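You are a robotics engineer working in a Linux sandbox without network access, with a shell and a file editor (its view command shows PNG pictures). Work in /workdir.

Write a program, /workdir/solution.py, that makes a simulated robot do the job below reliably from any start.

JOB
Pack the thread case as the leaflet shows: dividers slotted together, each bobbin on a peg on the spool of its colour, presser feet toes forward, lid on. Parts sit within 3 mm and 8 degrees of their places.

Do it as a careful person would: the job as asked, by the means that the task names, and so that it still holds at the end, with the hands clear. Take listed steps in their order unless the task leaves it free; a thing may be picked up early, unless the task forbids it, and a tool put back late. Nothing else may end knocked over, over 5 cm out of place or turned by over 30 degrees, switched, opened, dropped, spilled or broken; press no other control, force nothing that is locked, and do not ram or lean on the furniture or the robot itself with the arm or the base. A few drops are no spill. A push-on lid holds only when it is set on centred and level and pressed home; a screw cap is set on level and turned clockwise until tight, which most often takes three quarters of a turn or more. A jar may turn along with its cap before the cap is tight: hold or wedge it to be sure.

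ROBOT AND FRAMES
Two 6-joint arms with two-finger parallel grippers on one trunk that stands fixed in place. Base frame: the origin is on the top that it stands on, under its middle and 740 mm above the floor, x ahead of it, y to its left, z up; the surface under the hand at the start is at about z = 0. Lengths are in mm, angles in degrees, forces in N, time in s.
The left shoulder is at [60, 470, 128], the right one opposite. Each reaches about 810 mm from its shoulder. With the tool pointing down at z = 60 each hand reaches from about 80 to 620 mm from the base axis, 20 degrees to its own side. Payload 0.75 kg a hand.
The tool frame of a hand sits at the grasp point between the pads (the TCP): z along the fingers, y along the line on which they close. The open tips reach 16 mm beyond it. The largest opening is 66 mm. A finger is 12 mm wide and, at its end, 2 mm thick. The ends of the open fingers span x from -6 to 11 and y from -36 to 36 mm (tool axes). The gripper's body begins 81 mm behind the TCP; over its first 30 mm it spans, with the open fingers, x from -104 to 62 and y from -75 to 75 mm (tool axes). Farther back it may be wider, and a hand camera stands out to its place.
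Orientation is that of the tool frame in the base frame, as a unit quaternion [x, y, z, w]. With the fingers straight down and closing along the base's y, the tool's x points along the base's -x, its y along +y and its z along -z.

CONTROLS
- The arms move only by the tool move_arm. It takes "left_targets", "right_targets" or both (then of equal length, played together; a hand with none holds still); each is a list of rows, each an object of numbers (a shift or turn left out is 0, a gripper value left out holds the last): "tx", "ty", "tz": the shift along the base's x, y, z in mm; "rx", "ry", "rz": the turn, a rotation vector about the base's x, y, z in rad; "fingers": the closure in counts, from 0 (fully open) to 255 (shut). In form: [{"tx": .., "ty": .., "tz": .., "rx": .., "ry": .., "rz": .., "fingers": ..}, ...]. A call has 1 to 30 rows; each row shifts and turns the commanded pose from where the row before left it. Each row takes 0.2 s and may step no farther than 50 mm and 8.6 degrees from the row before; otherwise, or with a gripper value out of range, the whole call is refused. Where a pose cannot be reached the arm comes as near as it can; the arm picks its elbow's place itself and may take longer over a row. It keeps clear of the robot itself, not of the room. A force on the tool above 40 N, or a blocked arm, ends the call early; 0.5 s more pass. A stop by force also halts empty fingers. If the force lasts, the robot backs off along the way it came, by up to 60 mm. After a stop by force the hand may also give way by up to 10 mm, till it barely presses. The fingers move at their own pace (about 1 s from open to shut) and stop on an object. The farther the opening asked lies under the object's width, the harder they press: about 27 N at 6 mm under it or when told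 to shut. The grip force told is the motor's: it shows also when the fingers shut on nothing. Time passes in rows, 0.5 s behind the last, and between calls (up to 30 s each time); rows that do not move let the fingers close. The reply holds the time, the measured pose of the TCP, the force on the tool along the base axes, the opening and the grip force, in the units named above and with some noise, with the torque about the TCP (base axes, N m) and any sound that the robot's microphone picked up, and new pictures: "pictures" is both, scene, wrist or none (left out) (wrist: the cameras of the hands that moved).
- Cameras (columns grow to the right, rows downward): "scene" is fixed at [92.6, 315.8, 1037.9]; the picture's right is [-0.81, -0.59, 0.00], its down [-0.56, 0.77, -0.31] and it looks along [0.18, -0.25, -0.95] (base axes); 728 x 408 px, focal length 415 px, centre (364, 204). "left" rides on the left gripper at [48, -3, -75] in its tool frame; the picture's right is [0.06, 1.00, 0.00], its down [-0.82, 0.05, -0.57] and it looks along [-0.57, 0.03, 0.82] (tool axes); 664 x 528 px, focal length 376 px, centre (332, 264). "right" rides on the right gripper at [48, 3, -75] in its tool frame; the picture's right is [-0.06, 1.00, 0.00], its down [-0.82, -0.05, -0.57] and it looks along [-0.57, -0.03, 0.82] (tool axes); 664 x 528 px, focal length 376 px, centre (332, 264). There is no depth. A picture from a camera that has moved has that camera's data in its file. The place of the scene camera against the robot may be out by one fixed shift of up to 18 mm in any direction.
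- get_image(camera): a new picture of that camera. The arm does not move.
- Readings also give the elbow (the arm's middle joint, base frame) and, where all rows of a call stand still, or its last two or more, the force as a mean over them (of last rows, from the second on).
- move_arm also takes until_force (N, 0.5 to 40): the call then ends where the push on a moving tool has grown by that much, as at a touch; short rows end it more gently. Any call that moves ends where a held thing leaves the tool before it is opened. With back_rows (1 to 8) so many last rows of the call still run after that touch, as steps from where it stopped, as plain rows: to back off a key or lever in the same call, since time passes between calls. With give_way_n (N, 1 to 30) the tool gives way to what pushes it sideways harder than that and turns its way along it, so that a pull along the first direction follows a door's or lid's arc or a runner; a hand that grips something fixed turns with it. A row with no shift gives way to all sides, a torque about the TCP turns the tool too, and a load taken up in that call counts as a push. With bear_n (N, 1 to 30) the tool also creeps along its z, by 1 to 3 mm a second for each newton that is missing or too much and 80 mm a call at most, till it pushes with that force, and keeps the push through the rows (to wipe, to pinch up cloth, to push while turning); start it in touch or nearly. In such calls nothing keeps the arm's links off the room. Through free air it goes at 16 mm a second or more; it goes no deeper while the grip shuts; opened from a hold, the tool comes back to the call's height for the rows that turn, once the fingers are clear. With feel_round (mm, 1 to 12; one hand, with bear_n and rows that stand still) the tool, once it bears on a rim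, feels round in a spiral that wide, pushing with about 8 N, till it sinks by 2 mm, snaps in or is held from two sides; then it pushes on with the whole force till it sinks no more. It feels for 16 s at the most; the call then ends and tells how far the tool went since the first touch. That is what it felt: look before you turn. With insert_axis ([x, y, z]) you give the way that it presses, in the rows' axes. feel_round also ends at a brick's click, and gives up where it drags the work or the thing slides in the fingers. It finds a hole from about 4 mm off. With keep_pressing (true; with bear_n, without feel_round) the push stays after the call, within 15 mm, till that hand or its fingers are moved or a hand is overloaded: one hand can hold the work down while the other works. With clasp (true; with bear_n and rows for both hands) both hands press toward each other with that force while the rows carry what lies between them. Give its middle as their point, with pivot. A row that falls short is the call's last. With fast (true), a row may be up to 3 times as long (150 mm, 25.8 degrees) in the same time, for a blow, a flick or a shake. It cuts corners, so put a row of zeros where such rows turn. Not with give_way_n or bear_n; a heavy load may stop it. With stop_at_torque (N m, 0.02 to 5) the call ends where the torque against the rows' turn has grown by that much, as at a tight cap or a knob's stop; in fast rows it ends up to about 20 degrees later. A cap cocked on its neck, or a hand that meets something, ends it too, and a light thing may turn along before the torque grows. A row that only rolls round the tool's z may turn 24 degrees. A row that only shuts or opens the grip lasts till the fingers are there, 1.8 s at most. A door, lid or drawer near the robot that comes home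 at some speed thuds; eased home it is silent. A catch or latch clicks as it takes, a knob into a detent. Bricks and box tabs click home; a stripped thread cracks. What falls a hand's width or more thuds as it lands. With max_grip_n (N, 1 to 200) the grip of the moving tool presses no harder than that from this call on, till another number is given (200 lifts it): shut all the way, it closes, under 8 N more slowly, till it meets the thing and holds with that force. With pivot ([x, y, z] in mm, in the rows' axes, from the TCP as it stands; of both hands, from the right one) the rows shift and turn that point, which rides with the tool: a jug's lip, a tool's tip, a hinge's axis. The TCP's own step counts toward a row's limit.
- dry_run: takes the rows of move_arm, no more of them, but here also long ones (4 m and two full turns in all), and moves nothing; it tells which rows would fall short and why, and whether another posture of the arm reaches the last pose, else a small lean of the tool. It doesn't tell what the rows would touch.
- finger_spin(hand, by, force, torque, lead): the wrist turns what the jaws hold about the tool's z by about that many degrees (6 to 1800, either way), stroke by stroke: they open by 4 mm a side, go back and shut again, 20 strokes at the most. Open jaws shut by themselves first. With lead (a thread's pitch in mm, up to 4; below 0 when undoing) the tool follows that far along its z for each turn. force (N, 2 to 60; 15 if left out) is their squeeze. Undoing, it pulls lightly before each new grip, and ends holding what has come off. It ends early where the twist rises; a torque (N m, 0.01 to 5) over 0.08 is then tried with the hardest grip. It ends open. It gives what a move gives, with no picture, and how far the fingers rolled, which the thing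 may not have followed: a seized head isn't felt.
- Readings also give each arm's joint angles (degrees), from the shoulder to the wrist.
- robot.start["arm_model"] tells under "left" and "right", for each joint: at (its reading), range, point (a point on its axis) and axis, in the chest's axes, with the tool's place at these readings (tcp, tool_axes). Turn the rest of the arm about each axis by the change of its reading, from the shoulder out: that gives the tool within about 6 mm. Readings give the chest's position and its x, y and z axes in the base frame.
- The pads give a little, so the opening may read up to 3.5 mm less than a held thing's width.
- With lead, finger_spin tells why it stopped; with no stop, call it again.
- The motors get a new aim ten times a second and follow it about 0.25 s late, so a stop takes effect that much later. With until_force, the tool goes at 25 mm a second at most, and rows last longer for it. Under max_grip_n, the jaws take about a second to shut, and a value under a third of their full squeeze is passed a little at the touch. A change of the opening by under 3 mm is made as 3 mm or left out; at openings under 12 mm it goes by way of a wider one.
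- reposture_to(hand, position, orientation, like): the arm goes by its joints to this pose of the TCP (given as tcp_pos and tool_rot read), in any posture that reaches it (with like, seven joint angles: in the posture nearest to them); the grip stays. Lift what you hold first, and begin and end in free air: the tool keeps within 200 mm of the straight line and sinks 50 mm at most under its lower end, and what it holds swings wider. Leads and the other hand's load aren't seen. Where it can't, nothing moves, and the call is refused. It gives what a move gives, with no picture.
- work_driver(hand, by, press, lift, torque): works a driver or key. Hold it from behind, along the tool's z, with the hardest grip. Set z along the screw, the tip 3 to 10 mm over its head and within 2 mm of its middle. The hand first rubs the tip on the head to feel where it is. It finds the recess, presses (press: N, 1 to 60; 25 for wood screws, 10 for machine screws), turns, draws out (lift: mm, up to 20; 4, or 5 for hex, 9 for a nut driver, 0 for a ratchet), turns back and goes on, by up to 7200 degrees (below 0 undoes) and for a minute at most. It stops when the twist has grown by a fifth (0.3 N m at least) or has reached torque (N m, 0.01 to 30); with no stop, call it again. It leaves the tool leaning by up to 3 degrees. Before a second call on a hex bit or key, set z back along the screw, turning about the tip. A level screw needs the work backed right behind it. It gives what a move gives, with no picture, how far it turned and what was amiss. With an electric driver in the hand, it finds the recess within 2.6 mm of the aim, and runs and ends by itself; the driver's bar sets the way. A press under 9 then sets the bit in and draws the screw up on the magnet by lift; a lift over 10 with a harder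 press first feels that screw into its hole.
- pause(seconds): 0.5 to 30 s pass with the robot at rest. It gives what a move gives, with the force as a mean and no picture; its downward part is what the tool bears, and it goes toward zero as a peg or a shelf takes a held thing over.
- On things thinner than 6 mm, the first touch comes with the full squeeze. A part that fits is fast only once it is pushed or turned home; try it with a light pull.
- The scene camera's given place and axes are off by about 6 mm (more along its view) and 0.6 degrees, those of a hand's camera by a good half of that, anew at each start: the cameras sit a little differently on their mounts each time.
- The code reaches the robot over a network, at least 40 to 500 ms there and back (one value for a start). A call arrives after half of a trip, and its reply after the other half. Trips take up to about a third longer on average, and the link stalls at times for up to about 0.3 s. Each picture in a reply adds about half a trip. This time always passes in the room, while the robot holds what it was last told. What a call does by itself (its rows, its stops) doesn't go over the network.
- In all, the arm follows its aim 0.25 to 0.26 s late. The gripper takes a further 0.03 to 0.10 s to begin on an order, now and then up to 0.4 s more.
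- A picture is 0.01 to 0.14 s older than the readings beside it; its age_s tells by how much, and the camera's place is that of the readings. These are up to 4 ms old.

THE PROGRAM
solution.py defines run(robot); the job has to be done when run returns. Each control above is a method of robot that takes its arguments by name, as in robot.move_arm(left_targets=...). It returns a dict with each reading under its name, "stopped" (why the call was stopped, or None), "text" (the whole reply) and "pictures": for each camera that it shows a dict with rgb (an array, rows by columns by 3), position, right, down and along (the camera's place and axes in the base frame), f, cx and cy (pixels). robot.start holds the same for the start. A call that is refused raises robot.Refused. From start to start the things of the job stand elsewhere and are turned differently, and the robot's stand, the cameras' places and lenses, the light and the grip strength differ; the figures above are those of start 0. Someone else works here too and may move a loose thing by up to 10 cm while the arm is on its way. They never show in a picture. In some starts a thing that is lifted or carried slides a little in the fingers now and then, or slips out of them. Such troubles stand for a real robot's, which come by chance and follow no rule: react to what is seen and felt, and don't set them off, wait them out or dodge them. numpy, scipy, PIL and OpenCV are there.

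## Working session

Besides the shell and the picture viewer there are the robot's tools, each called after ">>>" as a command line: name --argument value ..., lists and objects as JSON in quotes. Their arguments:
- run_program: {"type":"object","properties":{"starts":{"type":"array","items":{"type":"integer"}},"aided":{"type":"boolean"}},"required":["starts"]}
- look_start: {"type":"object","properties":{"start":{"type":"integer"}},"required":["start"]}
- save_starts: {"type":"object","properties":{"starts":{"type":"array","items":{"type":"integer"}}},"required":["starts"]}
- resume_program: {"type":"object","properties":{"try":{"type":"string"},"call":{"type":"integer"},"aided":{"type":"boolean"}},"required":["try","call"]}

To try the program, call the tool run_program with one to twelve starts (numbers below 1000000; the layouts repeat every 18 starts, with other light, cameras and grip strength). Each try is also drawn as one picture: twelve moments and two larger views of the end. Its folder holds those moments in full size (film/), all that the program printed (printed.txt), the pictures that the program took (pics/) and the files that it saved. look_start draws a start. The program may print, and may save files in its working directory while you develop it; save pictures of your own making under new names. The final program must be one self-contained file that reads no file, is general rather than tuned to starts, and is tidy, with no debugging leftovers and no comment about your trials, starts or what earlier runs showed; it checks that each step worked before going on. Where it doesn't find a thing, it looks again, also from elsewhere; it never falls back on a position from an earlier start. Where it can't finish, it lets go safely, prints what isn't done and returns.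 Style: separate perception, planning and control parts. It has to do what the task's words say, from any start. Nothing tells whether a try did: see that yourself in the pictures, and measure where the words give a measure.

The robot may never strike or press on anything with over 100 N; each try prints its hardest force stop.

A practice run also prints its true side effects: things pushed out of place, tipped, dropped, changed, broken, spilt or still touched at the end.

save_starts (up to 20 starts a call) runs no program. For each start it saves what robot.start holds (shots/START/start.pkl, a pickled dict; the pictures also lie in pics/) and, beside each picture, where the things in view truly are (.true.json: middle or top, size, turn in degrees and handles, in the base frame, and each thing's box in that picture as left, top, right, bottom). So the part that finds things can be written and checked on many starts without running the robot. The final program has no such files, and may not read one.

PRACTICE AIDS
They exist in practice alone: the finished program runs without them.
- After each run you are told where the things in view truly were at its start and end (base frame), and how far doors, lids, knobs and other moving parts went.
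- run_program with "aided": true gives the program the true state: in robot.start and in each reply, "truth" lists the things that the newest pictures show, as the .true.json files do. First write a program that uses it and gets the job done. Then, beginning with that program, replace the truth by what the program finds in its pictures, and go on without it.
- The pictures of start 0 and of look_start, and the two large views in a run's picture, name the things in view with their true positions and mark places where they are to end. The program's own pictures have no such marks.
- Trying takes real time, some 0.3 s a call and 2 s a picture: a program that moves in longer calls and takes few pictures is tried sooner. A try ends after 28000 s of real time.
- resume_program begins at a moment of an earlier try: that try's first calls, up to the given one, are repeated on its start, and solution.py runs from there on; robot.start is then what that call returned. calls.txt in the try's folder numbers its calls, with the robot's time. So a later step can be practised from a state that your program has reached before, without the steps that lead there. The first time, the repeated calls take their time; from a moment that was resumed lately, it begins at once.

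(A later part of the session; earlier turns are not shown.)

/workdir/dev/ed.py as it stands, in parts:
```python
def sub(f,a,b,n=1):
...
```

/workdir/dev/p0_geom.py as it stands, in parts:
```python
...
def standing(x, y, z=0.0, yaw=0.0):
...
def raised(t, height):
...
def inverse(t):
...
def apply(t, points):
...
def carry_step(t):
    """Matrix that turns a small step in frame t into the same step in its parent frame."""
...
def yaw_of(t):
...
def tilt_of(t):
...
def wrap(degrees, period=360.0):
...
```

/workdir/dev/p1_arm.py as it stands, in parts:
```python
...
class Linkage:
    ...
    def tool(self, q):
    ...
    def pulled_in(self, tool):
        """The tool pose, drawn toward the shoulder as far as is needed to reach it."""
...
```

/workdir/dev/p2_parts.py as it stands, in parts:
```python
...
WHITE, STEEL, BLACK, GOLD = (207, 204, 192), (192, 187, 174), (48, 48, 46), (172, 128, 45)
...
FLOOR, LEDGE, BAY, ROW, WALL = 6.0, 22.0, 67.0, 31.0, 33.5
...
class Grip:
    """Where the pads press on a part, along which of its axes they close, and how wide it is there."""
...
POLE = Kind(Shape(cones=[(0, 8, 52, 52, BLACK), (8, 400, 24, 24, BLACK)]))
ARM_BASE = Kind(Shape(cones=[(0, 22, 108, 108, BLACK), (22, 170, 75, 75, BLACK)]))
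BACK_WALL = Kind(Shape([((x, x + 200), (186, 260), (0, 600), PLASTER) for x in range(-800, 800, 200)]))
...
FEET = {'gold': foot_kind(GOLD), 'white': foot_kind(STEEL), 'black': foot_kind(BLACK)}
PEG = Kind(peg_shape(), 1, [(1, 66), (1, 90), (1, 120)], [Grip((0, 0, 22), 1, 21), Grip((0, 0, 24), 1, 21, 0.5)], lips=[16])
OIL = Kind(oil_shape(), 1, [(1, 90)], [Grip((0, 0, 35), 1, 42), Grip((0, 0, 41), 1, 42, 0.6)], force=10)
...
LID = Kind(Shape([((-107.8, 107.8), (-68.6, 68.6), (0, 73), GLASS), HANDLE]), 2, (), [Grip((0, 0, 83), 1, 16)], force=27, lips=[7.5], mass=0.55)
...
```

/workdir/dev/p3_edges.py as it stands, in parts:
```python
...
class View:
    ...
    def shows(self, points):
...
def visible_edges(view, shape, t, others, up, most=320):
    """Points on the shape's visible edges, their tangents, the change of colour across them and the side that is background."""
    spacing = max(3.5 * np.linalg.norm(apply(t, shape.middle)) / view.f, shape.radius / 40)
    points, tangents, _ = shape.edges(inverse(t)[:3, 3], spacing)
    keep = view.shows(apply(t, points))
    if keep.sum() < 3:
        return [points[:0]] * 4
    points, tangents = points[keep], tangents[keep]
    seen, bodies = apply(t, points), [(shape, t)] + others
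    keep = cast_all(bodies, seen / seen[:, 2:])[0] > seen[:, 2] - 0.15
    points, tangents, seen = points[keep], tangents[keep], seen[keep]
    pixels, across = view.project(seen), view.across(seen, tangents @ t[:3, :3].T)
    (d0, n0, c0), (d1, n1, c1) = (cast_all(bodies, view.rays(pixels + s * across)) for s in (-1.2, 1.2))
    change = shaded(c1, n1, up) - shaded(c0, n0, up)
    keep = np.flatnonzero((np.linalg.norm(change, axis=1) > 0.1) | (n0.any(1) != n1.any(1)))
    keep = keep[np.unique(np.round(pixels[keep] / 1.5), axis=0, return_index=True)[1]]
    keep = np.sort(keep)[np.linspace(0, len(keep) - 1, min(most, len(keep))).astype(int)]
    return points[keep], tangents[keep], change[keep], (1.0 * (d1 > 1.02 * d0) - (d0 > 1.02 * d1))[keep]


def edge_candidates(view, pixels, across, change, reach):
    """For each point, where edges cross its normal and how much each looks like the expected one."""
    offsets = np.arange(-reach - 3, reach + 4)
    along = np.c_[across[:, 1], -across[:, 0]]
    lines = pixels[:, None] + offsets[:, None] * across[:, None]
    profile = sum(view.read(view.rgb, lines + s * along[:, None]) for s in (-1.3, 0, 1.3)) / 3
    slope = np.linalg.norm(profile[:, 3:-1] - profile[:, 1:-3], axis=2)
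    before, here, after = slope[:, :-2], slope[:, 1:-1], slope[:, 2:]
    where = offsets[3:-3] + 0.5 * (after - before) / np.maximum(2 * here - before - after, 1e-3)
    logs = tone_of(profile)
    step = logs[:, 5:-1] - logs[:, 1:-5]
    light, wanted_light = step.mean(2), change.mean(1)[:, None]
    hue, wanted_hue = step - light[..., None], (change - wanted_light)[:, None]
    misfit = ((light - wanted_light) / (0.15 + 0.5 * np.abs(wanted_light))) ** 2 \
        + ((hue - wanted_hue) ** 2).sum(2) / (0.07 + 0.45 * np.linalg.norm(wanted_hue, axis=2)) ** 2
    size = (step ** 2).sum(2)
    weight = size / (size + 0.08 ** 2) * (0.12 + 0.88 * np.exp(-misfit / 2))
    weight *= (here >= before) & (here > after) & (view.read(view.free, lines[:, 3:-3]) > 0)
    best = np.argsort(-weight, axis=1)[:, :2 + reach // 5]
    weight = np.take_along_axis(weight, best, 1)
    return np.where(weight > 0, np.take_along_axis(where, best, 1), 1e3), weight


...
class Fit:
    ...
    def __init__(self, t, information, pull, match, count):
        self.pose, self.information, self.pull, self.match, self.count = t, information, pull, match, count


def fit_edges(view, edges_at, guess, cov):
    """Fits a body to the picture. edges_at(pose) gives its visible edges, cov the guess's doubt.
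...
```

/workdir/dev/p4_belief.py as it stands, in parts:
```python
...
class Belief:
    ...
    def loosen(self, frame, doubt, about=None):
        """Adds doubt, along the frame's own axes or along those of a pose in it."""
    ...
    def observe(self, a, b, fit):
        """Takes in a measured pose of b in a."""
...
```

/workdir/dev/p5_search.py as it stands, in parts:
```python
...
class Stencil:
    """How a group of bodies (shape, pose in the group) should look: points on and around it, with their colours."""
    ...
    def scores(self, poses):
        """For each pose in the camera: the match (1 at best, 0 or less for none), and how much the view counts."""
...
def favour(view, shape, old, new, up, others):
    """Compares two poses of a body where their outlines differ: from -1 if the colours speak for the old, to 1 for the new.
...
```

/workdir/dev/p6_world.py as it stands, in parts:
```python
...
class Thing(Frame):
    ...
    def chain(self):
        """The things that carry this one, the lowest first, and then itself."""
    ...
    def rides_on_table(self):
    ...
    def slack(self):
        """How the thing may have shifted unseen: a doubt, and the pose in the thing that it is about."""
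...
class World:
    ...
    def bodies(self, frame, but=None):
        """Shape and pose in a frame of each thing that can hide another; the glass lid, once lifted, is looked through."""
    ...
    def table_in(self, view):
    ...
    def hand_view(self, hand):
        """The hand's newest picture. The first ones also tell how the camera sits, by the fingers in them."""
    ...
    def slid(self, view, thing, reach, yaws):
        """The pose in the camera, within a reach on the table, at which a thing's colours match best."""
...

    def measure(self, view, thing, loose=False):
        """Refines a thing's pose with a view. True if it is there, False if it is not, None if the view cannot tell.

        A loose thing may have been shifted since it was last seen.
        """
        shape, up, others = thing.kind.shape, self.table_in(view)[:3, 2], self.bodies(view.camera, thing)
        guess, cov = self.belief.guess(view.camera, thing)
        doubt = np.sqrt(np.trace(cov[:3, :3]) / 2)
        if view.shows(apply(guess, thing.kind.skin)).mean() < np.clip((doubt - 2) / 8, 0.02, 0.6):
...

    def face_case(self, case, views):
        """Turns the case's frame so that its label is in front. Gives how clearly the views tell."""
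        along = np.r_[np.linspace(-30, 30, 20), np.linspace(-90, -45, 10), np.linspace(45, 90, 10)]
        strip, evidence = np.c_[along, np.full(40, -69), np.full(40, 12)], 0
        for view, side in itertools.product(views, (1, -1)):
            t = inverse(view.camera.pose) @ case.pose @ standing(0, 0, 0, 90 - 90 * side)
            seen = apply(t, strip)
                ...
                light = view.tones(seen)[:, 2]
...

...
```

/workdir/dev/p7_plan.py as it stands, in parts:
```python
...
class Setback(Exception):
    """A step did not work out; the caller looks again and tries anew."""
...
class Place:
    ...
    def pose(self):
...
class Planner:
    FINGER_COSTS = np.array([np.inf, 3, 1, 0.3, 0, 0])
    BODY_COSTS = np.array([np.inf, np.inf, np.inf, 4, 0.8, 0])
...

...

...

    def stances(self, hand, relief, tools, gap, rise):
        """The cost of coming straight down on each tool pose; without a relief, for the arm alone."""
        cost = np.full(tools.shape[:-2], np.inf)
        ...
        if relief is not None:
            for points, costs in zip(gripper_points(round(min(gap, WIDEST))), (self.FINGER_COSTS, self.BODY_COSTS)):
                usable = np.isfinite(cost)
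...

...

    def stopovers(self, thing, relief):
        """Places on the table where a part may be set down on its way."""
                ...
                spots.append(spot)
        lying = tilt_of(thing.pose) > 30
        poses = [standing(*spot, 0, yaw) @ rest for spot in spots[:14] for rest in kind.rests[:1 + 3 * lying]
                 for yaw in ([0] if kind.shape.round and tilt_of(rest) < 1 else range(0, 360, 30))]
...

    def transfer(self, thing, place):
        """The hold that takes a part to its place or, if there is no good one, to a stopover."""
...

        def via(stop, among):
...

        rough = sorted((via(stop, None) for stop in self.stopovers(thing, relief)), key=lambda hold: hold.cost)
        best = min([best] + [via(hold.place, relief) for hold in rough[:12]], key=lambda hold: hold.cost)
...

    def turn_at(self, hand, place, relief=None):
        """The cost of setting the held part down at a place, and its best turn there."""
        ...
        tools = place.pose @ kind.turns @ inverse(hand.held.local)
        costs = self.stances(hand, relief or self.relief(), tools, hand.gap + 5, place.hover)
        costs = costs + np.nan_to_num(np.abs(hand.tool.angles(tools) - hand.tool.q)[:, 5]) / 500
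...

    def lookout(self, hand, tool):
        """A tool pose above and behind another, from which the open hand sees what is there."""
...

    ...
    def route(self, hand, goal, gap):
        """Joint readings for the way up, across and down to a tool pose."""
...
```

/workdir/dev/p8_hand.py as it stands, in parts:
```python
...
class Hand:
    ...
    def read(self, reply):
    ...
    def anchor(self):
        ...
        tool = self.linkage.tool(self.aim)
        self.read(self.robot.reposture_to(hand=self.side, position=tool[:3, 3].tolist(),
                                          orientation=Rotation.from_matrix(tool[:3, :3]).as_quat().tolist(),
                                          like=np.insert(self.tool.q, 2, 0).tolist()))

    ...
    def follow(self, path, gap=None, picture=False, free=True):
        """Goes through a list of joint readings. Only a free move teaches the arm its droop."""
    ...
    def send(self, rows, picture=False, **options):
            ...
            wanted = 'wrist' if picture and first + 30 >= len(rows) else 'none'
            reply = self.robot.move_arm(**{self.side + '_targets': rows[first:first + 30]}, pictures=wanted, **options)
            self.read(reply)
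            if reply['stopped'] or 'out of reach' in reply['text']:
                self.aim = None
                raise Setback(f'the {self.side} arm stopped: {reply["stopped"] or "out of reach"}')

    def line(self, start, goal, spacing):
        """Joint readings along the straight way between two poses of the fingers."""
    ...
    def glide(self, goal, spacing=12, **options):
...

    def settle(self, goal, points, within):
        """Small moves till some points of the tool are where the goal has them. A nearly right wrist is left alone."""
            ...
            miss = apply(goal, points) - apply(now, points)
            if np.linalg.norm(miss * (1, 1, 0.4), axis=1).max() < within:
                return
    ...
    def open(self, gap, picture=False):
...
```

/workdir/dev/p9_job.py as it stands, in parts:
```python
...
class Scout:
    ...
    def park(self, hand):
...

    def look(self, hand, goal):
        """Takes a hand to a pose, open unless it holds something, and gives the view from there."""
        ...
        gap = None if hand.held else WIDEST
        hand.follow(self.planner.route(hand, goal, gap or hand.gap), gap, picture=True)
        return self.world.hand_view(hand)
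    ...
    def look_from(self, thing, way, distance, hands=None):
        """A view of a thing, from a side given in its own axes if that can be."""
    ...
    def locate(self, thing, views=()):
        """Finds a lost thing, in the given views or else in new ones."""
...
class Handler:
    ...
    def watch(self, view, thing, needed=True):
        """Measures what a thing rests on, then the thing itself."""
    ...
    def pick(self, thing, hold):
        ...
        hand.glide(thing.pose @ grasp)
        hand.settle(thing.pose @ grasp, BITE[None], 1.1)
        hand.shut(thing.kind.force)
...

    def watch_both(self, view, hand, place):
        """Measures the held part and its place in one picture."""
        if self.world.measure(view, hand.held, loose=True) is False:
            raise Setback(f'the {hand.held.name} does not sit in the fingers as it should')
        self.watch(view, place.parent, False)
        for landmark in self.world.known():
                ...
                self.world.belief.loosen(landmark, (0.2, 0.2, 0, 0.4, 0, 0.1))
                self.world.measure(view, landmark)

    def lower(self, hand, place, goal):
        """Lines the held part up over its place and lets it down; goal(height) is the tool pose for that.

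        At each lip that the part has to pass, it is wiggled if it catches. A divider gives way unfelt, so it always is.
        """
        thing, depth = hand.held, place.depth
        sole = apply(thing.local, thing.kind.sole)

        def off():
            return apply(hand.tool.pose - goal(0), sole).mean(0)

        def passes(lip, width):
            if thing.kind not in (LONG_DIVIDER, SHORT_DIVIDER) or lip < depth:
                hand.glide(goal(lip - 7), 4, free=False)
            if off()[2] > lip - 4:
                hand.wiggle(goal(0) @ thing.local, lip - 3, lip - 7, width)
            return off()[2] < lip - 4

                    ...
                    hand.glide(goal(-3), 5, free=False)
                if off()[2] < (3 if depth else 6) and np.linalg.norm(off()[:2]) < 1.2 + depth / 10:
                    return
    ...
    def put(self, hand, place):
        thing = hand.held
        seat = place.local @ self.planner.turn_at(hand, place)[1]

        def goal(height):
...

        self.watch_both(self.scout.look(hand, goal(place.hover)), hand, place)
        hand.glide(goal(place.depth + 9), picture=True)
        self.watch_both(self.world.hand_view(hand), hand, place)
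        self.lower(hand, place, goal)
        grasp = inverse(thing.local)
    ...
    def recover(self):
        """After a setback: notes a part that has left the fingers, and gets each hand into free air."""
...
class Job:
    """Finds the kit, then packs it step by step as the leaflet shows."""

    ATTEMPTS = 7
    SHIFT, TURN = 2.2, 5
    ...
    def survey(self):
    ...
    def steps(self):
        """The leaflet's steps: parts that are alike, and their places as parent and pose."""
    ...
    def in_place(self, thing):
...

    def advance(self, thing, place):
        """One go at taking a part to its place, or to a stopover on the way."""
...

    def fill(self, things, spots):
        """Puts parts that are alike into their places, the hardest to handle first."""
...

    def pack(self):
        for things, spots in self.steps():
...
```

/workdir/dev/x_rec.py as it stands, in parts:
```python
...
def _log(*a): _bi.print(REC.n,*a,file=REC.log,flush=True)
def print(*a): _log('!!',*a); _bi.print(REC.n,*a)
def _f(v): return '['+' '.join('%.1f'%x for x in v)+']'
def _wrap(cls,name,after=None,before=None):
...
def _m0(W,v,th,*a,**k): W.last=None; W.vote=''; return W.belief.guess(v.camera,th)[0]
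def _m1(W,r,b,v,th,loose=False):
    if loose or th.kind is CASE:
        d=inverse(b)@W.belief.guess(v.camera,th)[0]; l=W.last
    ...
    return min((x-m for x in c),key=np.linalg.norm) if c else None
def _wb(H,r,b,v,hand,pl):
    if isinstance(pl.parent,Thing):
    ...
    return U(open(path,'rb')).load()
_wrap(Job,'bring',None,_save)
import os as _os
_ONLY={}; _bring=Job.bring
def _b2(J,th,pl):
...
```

```bash
cd /workdir/dev && python - <<'E'
from ed import *
sub('p2_parts.py','(22, 170, 75, 75, BLACK)','(22, 170, 86, 86, BLACK)')
sub('p2_parts.py','[Grip((0, 0, 22), 1, 21), Grip((0, 0, 24), 1, 21, 0.5)]','[Grip((0, 0, 23.7), 1, 21)]')
sub('p2_parts.py','SILVER','MIRROR',0)
sub('p3_edges.py','''    keep = keep[np.unique(''','''    change[(c0 == MIRROR).all(1) | (c1 == MIRROR).all(1)] = 0
    keep = keep[np.unique(''')
sub('p3_edges.py','''    """Points on the shape's visible edges, their tangents, the change of colour across them and the side that is background."""''',
'''    """Points on the shape's visible edges, their tangents, the change of colour across them (zero if it is
    unknown) and the side that is background."""''')
sub('p3_edges.py','np.exp(-misfit / 2))','np.exp(-misfit / 2 * change.any(1)[:, None]))')
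s=open('p6_world.py').read()
a,b=s.index('    def measure('),s.index('    def face_case')
s=s[:a]+'''    def measure(self, view, thing, loose=False, wary=False):
        """Refines a thing's pose with a view. True if it is there, False if it is not, None if the view cannot tell.

        A loose thing may have shifted since it was last seen; if wary, such a shift is not followed and gives False.
        """
        shape, up, others = thing.kind.shape, self.table_in(view)[:3, 2], self.bodies(view.camera, thing)
        guess, cov = self.belief.guess(view.camera, thing)
        doubt = np.sqrt(np.trace(cov[:3, :3]) / 2)
        if view.shows(apply(guess, thing.kind.skin)).mean() < np.clip((doubt - 2) / 8, 0.02, 0.6):
            return None
        if doubt > 6 and thing.rides_on_table():
            guess = self.slid(view, thing, 2.5 * doubt, [0])

        def fitted(start, wider=0):
            return fit_edges(view, lambda t: visible_edges(view, shape, t, others, up), start, 2 * cov + wider)

        def colours(t):
            return Stencil(view, [(shape, np.eye(4))], t, up, others, 900).scores(t[None])[:, 0]

        fit, shifted, (slack, about) = fitted(guess), False, thing.slack()
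        spread = carry_step(about) * slack
        if loose and fit:
            wide = fitted(guess, spread @ spread.T)
            vote = wide and favour(view, shape, fit.pose, wide.pose, up, others)
            shifted = vote is not None and vote + 3 * np.log(wide.support / fit.support) > 0.35
            self.vote = '%.2f/%d>%.2f/%d v%s' % (fit.match, fit.count, wide.match, wide.count, vote and round(vote, 2)) if wide else ''
            fit = wide if shifted else fit
        match, weight = colours(fit.pose if fit else guess)
        self.last = (fit.match if fit else 0), match, weight, shifted, 0
        if not thing.rides_on_table() or any(other.kind is LID and other.parent is not self.table for other in self.things):
            match = max(match, 0.05)
        there = fit is not None and fit.match > 0.13 and match + fit.match > np.clip(doubt / 12, 0.2, 0.55) + 0.15 * shifted
        if there and loose and shape.radius > 50 and thing.parent is self.table:
            far = fitted(self.slid(view, thing, 110, (-20, 0, 20)), spread @ spread.T)
            if far and far.count > fit.count / 2 and np.abs(apply(far.pose - fit.pose, shape.hull)).max() > 8:
                there = far.match < fit.match or far.match + colours(far.pose)[0] < fit.match + match + 0.1
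                self.last = self.last[:4] + (far.match + colours(far.pose)[0],)
        if not there or shifted and wary:
            return False if weight > 2 or there else None
        if shifted:
            self.belief.loosen(thing, slack, about)
        self.belief.observe(view.camera, thing, fit)
        return True

'''+s[b:]
open('p6_world.py','w').write(s)
sub('p3_edges.py','''self.count = t, information, pull, match, count
''','''self.count = t, information, pull, match, count
        self.support = (match + 0.02) * count ** 0.6
''')
# planner
sub('p7_plan.py','''    def stances(self, hand, relief, tools, gap, rise):
        """The cost of coming straight down on each tool pose; without a relief, for the arm alone."""''','''    def stances(self, hand, relief, tools, gap, rise, graze=np.inf):
        """The cost of coming straight down on each tool pose; without a relief, for the arm alone."""''')
sub('p7_plan.py',"(self.FINGER_COSTS, self.BODY_COSTS)):","(np.r_[graze, self.FINGER_COSTS], self.BODY_COSTS)):")
sub('p7_plan.py',"FINGER_COSTS = np.array([np.inf, 3,","FINGER_COSTS = np.array([3,")
sub('p7_plan.py',"tools, hand.gap + 5, place.hover)","tools, hand.gap + 5, place.hover, graze=10)")
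sub('p7_plan.py','''    def stopovers(self, thing, relief):''','''    def stopovers(self, thing, relief, lying):''')
sub('p7_plan.py','''        lying = tilt_of(thing.pose) > 30
''','')
sub('p7_plan.py','''        rough = sorted((via(stop, None) for stop in self.stopovers(thing, relief)), key''','''        stops = self.stopovers(thing, relief, tilt_of(thing.pose) > 30)
        rough = sorted((via(stop, None) for stop in stops), key''')
sub('p7_plan.py','''    def lookout(self''','''    def refuge(self, hand):
        """The best place on the table for the held part, upright if that can be."""
        relief = self.relief()
        places = self.stopovers(hand.held, relief, True)
        costs = [self.turn_at(hand, place, relief)[0] + 20 * (tilt_of(place.local) > 1) for place in places]
        if not np.isfinite(costs).any():
            raise Setback(f'there is no place to set the {hand.held.name} down')
        return places[np.argmin(costs)]

    def lookout(self''')
sub('p8_hand.py','miss * (1, 1, 0.4)','miss * (1, 1, upward)')
sub('p8_hand.py','def settle(self, goal, points, within):','def settle(self, goal, points, within, upward=0.4):')
sub('p8_hand.py','''            reply = self.robot.move_arm(**{self.side + '_targets': rows[first:first + 30]}, pictures=wanted, **options)
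            self.read(reply)
            if reply['stopped'] or 'out of reach' in reply['text']:
                self.aim = None
                raise Setback(f'the {self.side} arm stopped: {reply["stopped"] or "out of reach"}')
''','''            self.call(self.robot.move_arm, **{self.side + '_targets': rows[first:first + 30]}, pictures=wanted, **options)

    def call(self, control, **arguments):
        try:
            reply = control(**arguments)
            self.read(reply)
            trouble = reply['stopped'] or 'out of reach' in reply['text'] and 'out of reach'
        except self.robot.Refused as refusal:
            trouble = str(refusal)
        if trouble:
            self.aim = None
            raise Setback(f'the {self.side} arm stopped: {trouble}')
''')
sub('p8_hand.py','''        self.read(self.robot.reposture_to(hand=self.side, position=tool[:3, 3].tolist(),
                                          orientation=Rotation.from_matrix(tool[:3, :3]).as_quat().tolist(),
                                          like=np.insert(self.tool.q, 2, 0).tolist()))''','''        self.call(self.robot.reposture_to, hand=self.side, position=tool[:3, 3].tolist(),
                  orientation=Rotation.from_matrix(tool[:3, :3]).as_quat().tolist(), like=np.insert(self.tool.q, 2, 0).tolist())''')
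# handler
sub('p9_job.py','BITE[None], 1.1)','BITE[None], 1.2, 0.8 if thing.kind.shape.radius < 25 else 0.4)')
sub('p9_job.py','''        """Measures the held part and its place in one picture."""
        if self.world.measure(view, hand.held, loose=True) is False:
            raise Setback(f'the {hand.held.name} does not sit in the fingers as it should')
''','''        """Measures the held part and its place in one picture. False if the part seems to have slid in the fingers."""
        firm = self.world.measure(view, hand.held, loose=wary, wary=True) is not False
''')
sub('p9_job.py','def watch_both(self, view, hand, place):','def watch_both(self, view, hand, place, wary):')
sub('p9_job.py','''                self.world.measure(view, landmark)
''','''                self.world.measure(view, landmark)
        return firm

    def approach(self, hand, place):
        """Brings the held part close over its place. Gives its pose there, in the turn that suits the hand."""
        thing = hand.held
        for wary in (True, False):
            cost, turn = self.planner.turn_at(hand, place)
            if not np.isfinite(cost):
                break
            seat = place.local @ turn
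            if all(self.watch_both(self.scout.look(hand, raised(place.parent.pose @ seat @ inverse(thing.local), height), straight), hand, place, wary)
                   for height, straight in ((place.hover, False), (place.depth + 9, True))):
                return seat
            aside = raised(place.parent.pose @ seat @ inverse(thing.local), place.hover + 35) @ pose((0, 30, 0))
            if not wary or not self.world.measure(self.scout.look(hand, hand.linkage.pulled_in(aside)), thing, loose=True):
                break
        raise Setback(f'the {thing.name} does not sit in the fingers as it should')
''')
sub('p9_job.py','''        seat = place.local @ self.planner.turn_at(hand, place)[1]
''','''        seat = self.approach(hand, place)
''')
sub('p9_job.py','''        self.watch_both(self.scout.look(hand, goal(place.hover)), hand, place)
        hand.glide(goal(place.depth + 9), picture=True)
        self.watch_both(self.world.hand_view(hand), hand, place)
''','')
sub('p9_job.py','def look(self, hand, goal):','def look(self, hand, goal, straight=False):')
sub('p9_job.py','''        hand.follow(self.planner.route(hand, goal, gap or hand.gap), gap, picture=True)''','''        path = hand.line(hand.tool.pose, goal, 12) if straight else self.planner.route(hand, goal, gap or hand.gap)
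        hand.follow(path, gap, picture=True)''')
sub('p9_job.py','< 1.2 + depth / 10:','< 1.7 + depth / 15:')
s=open('p9_job.py').read()
a=s.index('    def advance(self'); b=s.index('    def fill('); c=s.index('    def pack(')
s=s[:a]+'''    def advance(self, thing, regrip):
        """One go at taking a part to its place, or to a stopover on the way."""
        place, hand = thing.place, next((hand for hand in self.hands if hand.held is thing), None)
        if hand and regrip:
            place = self.planner.refuge(hand)
        for needed in (*thing.place.parent.chain(), *thing.chain()):
            if needed.lost:
                self.scout.locate(needed)
        if self.in_place(thing):
            return
        if hand is None:
            hold = self.planner.transfer(thing, place)
            hand, place = hold.hand, hold.place
            self.handler.pick(thing, hold)
        self.handler.put(hand, place)

    def bring(self, thing, place):
        thing.place = place
        for attempt in range(self.ATTEMPTS):
            try:
                self.advance(thing, regrip=attempt % 4 == 3 and thing not in self.dividers)
            except Setback as setback:
                print(setback)
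                self.handler.recover()
            if self.in_place(thing):
                return
        raise Setback(f'the {thing.name} could not be put in its place')

'''+s[b:c]+'''    def inspect(self):
        """Looks the packed case over from two sides. A part that neither view finds counts as lost."""
        parts, verdicts = [thing for things, _ in self.steps() for thing in things], []
        for way in ((0.5, -0.85, 0), (-0.85, -0.5, 0)):
            view = self.scout.look_from(self.case, way, 280)
            self.handler.watch(view, self.case)
            verdicts.append([self.world.measure(view, thing, loose=True) for thing in parts])
        for thing, seen in zip(parts, zip(*verdicts)):
            thing.lost = False in seen and True not in seen

    def pack(self):
        for things, spots in self.steps():
            self.fill(things, spots)
        self.inspect()
        for things, spots in self.steps():
            self.fill(things, spots)
        self.fill([self.lid], [(self.case, standing(0, 0, LEDGE))])

    def run(self):
        self.survey()
        self.pack()
        for hand in self.hands:
            self.scout.park(hand)


def run(robot):
    Job(robot).run()
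'''
s=s.replace('ATTEMPTS = 7','ATTEMPTS = 10')
open('p9_job.py','w').write(s)
sub('x_rec.py','def _m1(W,r,b,v,th,loose=False):\n    if loose or','def _m1(W,r,b,v,th,loose=False,wary=False):\n    if loose or wary or')
sub('x_rec.py','def _wb(H,r,b,v,hand,pl):','def _wb(H,r,b,v,hand,pl,wary):')
sub('x_rec.py','_wrap(Job,\'bring\',None,_save)','''_wrap(Job,'bring',None,_save)
def _off(th): o=inverse(th.place.pose)@th.pose; return _f(np.r_[apply(o-np.eye(4),(0,0,th.kind.shape.middle[2])),tilt_of(o),wrap(yaw_of(o),360/len(th.kind.turns))*(not th.kind.shape.round)])
_wrap(Job,'inspect',lambda J,r,b:[_log('INSPECT',t.name,_off(t),J.in_place(t)) for t in J.world.things if t.place])''')
E
python build.py x_rec
```

```text
2196 lines
```

>>> run_program --starts '[43,45,47,41]' --aided true

```text
start 43: the program ran to its end; ended at 121 s after 27 calls; force stops 0; side effects: none; picture: runs/018_start43/film.png
truly, at the start (base frame, mm): thread case middle [302.0, 35.0, 15.0], turned 180.0 degrees; long divider middle [471.0, 375.0, 22.0], turned -94.0 degrees; short divider middle [391.0, 380.0, 22.0], turned -94.0 degrees; short divider middle [431.0, 378.0, 22.0], turned -94.0 degrees; red spool middle [395.0, 253.0, 29.0], turned -85.0 degrees; bobbin peg middle [489.0, -106.0, 19.0], turned 76.0 degrees; red bobbin middle [303.0, 264.0, 30.0], turned -68.0 degrees; teal spool middle [297.0, 180.0, 29.0], turned 42.0 degrees; bobbin peg middle [633.0, 311.0, 19.0], turned -44.0 degrees; teal bobbin middle [260.0, 372.0, 30.0], turned -68.0 degrees; purple spool middle [275.0, 499.0, 29.0], turned -106.0 degrees; bobbin peg middle [420.0, 150.0, 19.0], turned 4.0 degrees; purple bobbin middle [282.0, 318.0, 30.0], turned -68.0 degrees; foot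 block middle [329.0, -103.0, 19.0], turned 174.0 degrees; gold presser foot middle [414.0, -116.0, 19.0], turned 1.0 degrees; white presser foot middle [203.0, -180.0, 19.0], turned -172.0 degrees
truly, at the end (base frame, mm): thread case middle [302.0, 35.0, 15.0], turned 180.0 degrees; long divider middle [471.0, 375.0, 22.0], turned -94.0 degrees; short divider middle [391.0, 380.0, 22.0], turned -94.0 degrees; short divider middle [431.0, 378.0, 22.0], turned -94.0 degrees; red spool middle [395.0, 253.0, 29.0], turned -85.0 degrees; bobbin peg middle [489.0, -106.0, 19.0], turned 76.0 degrees; red bobbin middle [303.0, 264.0, 30.0], turned -68.0 degrees; teal spool middle [297.0, 180.0, 29.0], turned 42.0 degrees; bobbin peg middle [633.0, 311.0, 19.0], turned -44.0 degrees; teal bobbin middle [260.0, 372.0, 30.0], turned -68.0 degrees; purple spool middle [275.0, 499.0, 29.0], turned -106.0 degrees; bobbin peg middle [420.0, 150.0, 19.0], turned 4.0 degrees; purple bobbin middle [282.0, 318.0, 30.0], turned -68.0 degrees; foot block middle [329.0, -103.0, 19.0], turned 174.0 degrees; gold presser foot middle [414.0, -116.0, 19.0], turned 1.0 degrees; white presser foot middle [203.0, -180.0, 19.0], turned -172.0 degrees
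27 "solution.py", line 2128, in g | r=f(self,*a,**k) | File "solution.py", line 1858, in pick | hand.settle(thing.pose @ grasp, BITE[None], 1.2, 0.8 if thing.kind.shape.radius < 25 else 0.4) | File "solution.py", line 2129, in g | if after: after(self,r,b,*a,**k) | TypeError: <lambda>() takes 6 positional arguments but 7 were given
27 pics 18 cpu 85 real 231

start 45: the program ran to its end; ended at 109 s after 25 calls; force stops 0; side effects: none; picture: runs/018_start45/film.png
truly, at the start (base frame, mm): thread case middle [348.0, 50.0, 15.0], turned -90.0 degrees; long divider middle [501.0, 332.0, 22.0], turned -80.0 degrees; short divider middle [422.0, 318.0, 22.0], turned -80.0 degrees; short divider middle [461.0, 325.0, 22.0], turned -80.0 degrees; red spool middle [112.0, 187.0, 29.0], turned 73.0 degrees; bobbin peg middle [459.0, -71.0, 19.0], turned 68.0 degrees; red bobbin middle [268.0, 252.0, 30.0], turned -90.0 degrees; teal spool middle [353.0, 328.0, 29.0], turned -78.0 degrees; bobbin peg middle [173.0, 117.0, 19.0], turned 145.0 degrees; teal bobbin middle [268.0, 368.0, 30.0], turned -90.0 degrees; purple spool middle [172.0, 347.0, 29.0], turned 157.0 degrees; bobbin peg middle [444.0, 194.0, 19.0], turned -42.0 degrees; purple bobbin middle [268.0, 310.0, 30.0], turned -90.0 degrees; foot block middle [307.0, -256.0, 19.0], turned -67.0 degrees; gold presser foot middle [247.0, 85.0, 19.0], turned -178.0 degrees; white presser foot middle [334.0, 213.0, 19.0], turned 178.0 degrees
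truly, at the end (base frame, mm): thread case middle [348.0, 50.0, 15.0], turned -90.0 degrees; long divider middle [501.0, 332.0, 22.0], turned -80.0 degrees; short divider middle [422.0, 318.0, 22.0], turned -80.0 degrees; short divider middle [461.0, 325.0, 22.0], turned -80.0 degrees; red spool middle [112.0, 187.0, 29.0], turned 73.0 degrees; bobbin peg middle [459.0, -71.0, 19.0], turned 68.0 degrees; red bobbin middle [268.0, 252.0, 30.0], turned -90.0 degrees; teal spool middle [353.0, 328.0, 29.0], turned -78.0 degrees; bobbin peg middle [173.0, 117.0, 19.0], turned 145.0 degrees; teal bobbin middle [268.0, 368.0, 30.0], turned -90.0 degrees; purple spool middle [172.0, 347.0, 29.0], turned 157.0 degrees; bobbin peg middle [444.0, 194.0, 19.0], turned -42.0 degrees; purple bobbin middle [268.0, 310.0, 30.0], turned -90.0 degrees; foot block middle [307.0, -256.0, 19.0], turned -67.0 degrees; gold presser foot middle [247.0, 85.0, 19.0], turned -178.0 degrees; white presser foot middle [334.0, 213.0, 19.0], turned 178.0 degrees
25 "solution.py", line 2128, in g | r=f(self,*a,**k) | File "solution.py", line 1858, in pick | hand.settle(thing.pose @ grasp, BITE[None], 1.2, 0.8 if thing.kind.shape.radius < 25 else 0.4) | File "solution.py", line 2129, in g | if after: after(self,r,b,*a,**k) | TypeError: <lambda>() takes 6 positional arguments but 7 were given
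25 pics 18 cpu 90 real 236

start 47: the program ran to its end; ended at 102 s after 24 calls; force stops 0; side effects: none; picture: runs/018_start47/film.png
truly, at the start (base frame, mm): thread case middle [235.0, -126.0, 15.0], turned -7.0 degrees; long divider middle [436.0, 226.0, 22.0], turned -96.0 degrees; short divider middle [356.0, 234.0, 22.0], turned -96.0 degrees; short divider middle [396.0, 230.0, 22.0], turned -96.0 degrees; red spool middle [444.0, 379.0, 29.0], turned -137.0 degrees; bobbin peg middle [266.0, 249.0, 19.0], turned -168.0 degrees; red bobbin middle [203.0, 143.0, 30.0], turned -72.0 degrees; teal spool middle [211.0, 15.0, 29.0], turned -171.0 degrees; bobbin peg middle [297.0, 44.0, 19.0], turned 119.0 degrees; teal bobbin middle [168.0, 253.0, 30.0], turned -72.0 degrees; purple spool middle [362.0, 28.0, 29.0], turned -30.0 degrees; bobbin peg middle [427.0, 67.0, 19.0], turned 137.0 degrees; purple bobbin middle [185.0, 198.0, 30.0], turned -72.0 degrees; foot block middle [229.0, -343.0, 19.0], turned 98.0 degrees; gold presser foot middle [200.0, -443.0, 19.0], turned 113.0 degrees; white presser foot middle [127.0, -270.0, 19.0], turned 106.0 degrees
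truly, at the end (base frame, mm): thread case middle [235.0, -126.0, 15.0], turned -7.0 degrees; long divider middle [436.0, 226.0, 22.0], turned -96.0 degrees; short divider middle [356.0, 234.0, 22.0], turned -96.0 degrees; short divider middle [396.0, 230.0, 22.0], turned -96.0 degrees; red spool middle [444.0, 379.0, 29.0], turned -137.0 degrees; bobbin peg middle [266.0, 249.0, 19.0], turned -168.0 degrees; red bobbin middle [203.0, 143.0, 30.0], turned -72.0 degrees; teal spool middle [211.0, 15.0, 29.0], turned -171.0 degrees; bobbin peg middle [297.0, 44.0, 19.0], turned 119.0 degrees; teal bobbin middle [168.0, 253.0, 30.0], turned -72.0 degrees; purple spool middle [362.0, 28.0, 29.0], turned -30.0 degrees; purple bobbin middle [185.0, 198.0, 30.0], turned -72.0 degrees; foot block middle [229.0, -343.0, 19.0], turned 98.0 degrees; gold presser foot middle [200.0, -443.0, 19.0], turned 113.0 degrees; white presser foot middle [127.0, -270.0, 19.0], turned 106.0 degrees; black presser foot middle [290.0, -425.0, 19.0], turned -62.0 degrees
24 "solution.py", line 2128, in g | r=f(self,*a,**k) | File "solution.py", line 1858, in pick | hand.settle(thing.pose @ grasp, BITE[None], 1.2, 0.8 if thing.kind.shape.radius < 25 else 0.4) | File "solution.py", line 2129, in g | if after: after(self,r,b,*a,**k) | TypeError: <lambda>() takes 6 positional arguments but 7 were given
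24 pics 18 cpu 101 real 247

start 41: the program ran to its end; ended at 112 s after 26 calls; force stops 0; side effects: none; picture: runs/018_start41/film.png
truly, at the start (base frame, mm): thread case middle [343.0, 54.0, 15.0], turned 89.0 degrees; long divider middle [447.0, 426.0, 22.0], turned -78.0 degrees; short divider middle [368.0, 409.0, 22.0], turned -78.0 degrees; short divider middle [408.0, 418.0, 22.0], turned -78.0 degrees; red spool middle [138.0, 174.0, 29.0], turned -67.0 degrees; bobbin peg middle [447.0, 130.0, 10.0], turned 50.0 degrees; red bobbin middle [268.0, 308.0, 30.0], turned -95.0 degrees; teal spool middle [361.0, 218.0, 29.0], turned -105.0 degrees; bobbin peg middle [239.0, 50.0, 19.0], turned -71.0 degrees; teal bobbin middle [279.0, 424.0, 30.0], turned -95.0 degrees; purple spool middle [458.0, 234.0, 29.0], turned -20.0 degrees; bobbin peg middle [450.0, -31.0, 19.0], turned -10.0 degrees; purple bobbin middle [273.0, 366.0, 30.0], turned -95.0 degrees; foot block middle [100.0, -187.0, 19.0], turned -144.0 degrees; gold presser foot middle [256.0, -168.0, 19.0], turned -179.0 degrees; white presser foot middle [199.0, -185.0, 19.0], turned 94.0 degrees
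truly, at the end (base frame, mm): thread case middle [343.0, 54.0, 15.0], turned 89.0 degrees; long divider middle [447.0, 426.0, 22.0], turned -78.0 degrees; short divider middle [368.0, 409.0, 22.0], turned -78.0 degrees; short divider middle [408.0, 418.0, 22.0], turned -78.0 degrees; red spool middle [138.0, 174.0, 29.0], turned -67.0 degrees; bobbin peg middle [447.0, 130.0, 10.0], turned 50.0 degrees; red bobbin middle [268.0, 308.0, 30.0], turned -95.0 degrees; teal spool middle [361.0, 218.0, 29.0], turned -105.0 degrees; bobbin peg middle [239.0, 50.0, 19.0], turned -71.0 degrees; teal bobbin middle [279.0, 424.0, 30.0], turned -95.0 degrees; purple spool middle [458.0, 234.0, 29.0], turned -20.0 degrees; bobbin peg middle [450.0, -31.0, 19.0], turned -10.0 degrees; purple bobbin middle [273.0, 366.0, 30.0], turned -95.0 degrees; foot block middle [100.0, -187.0, 19.0], turned -144.0 degrees; gold presser foot middle [256.0, -168.0, 19.0], turned -179.0 degrees; white presser foot middle [199.0, -185.0, 19.0], turned 94.0 degrees
26 "solution.py", line 2128, in g | r=f(self,*a,**k) | File "solution.py", line 1858, in pick | hand.settle(thing.pose @ grasp, BITE[None], 1.2, 0.8 if thing.kind.shape.radius < 25 else 0.4) | File "solution.py", line 2129, in g | if after: after(self,r,b,*a,**k) | TypeError: <lambda>() takes 6 positional arguments but 7 were given
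26 pics 19 cpu 111 real 272
```

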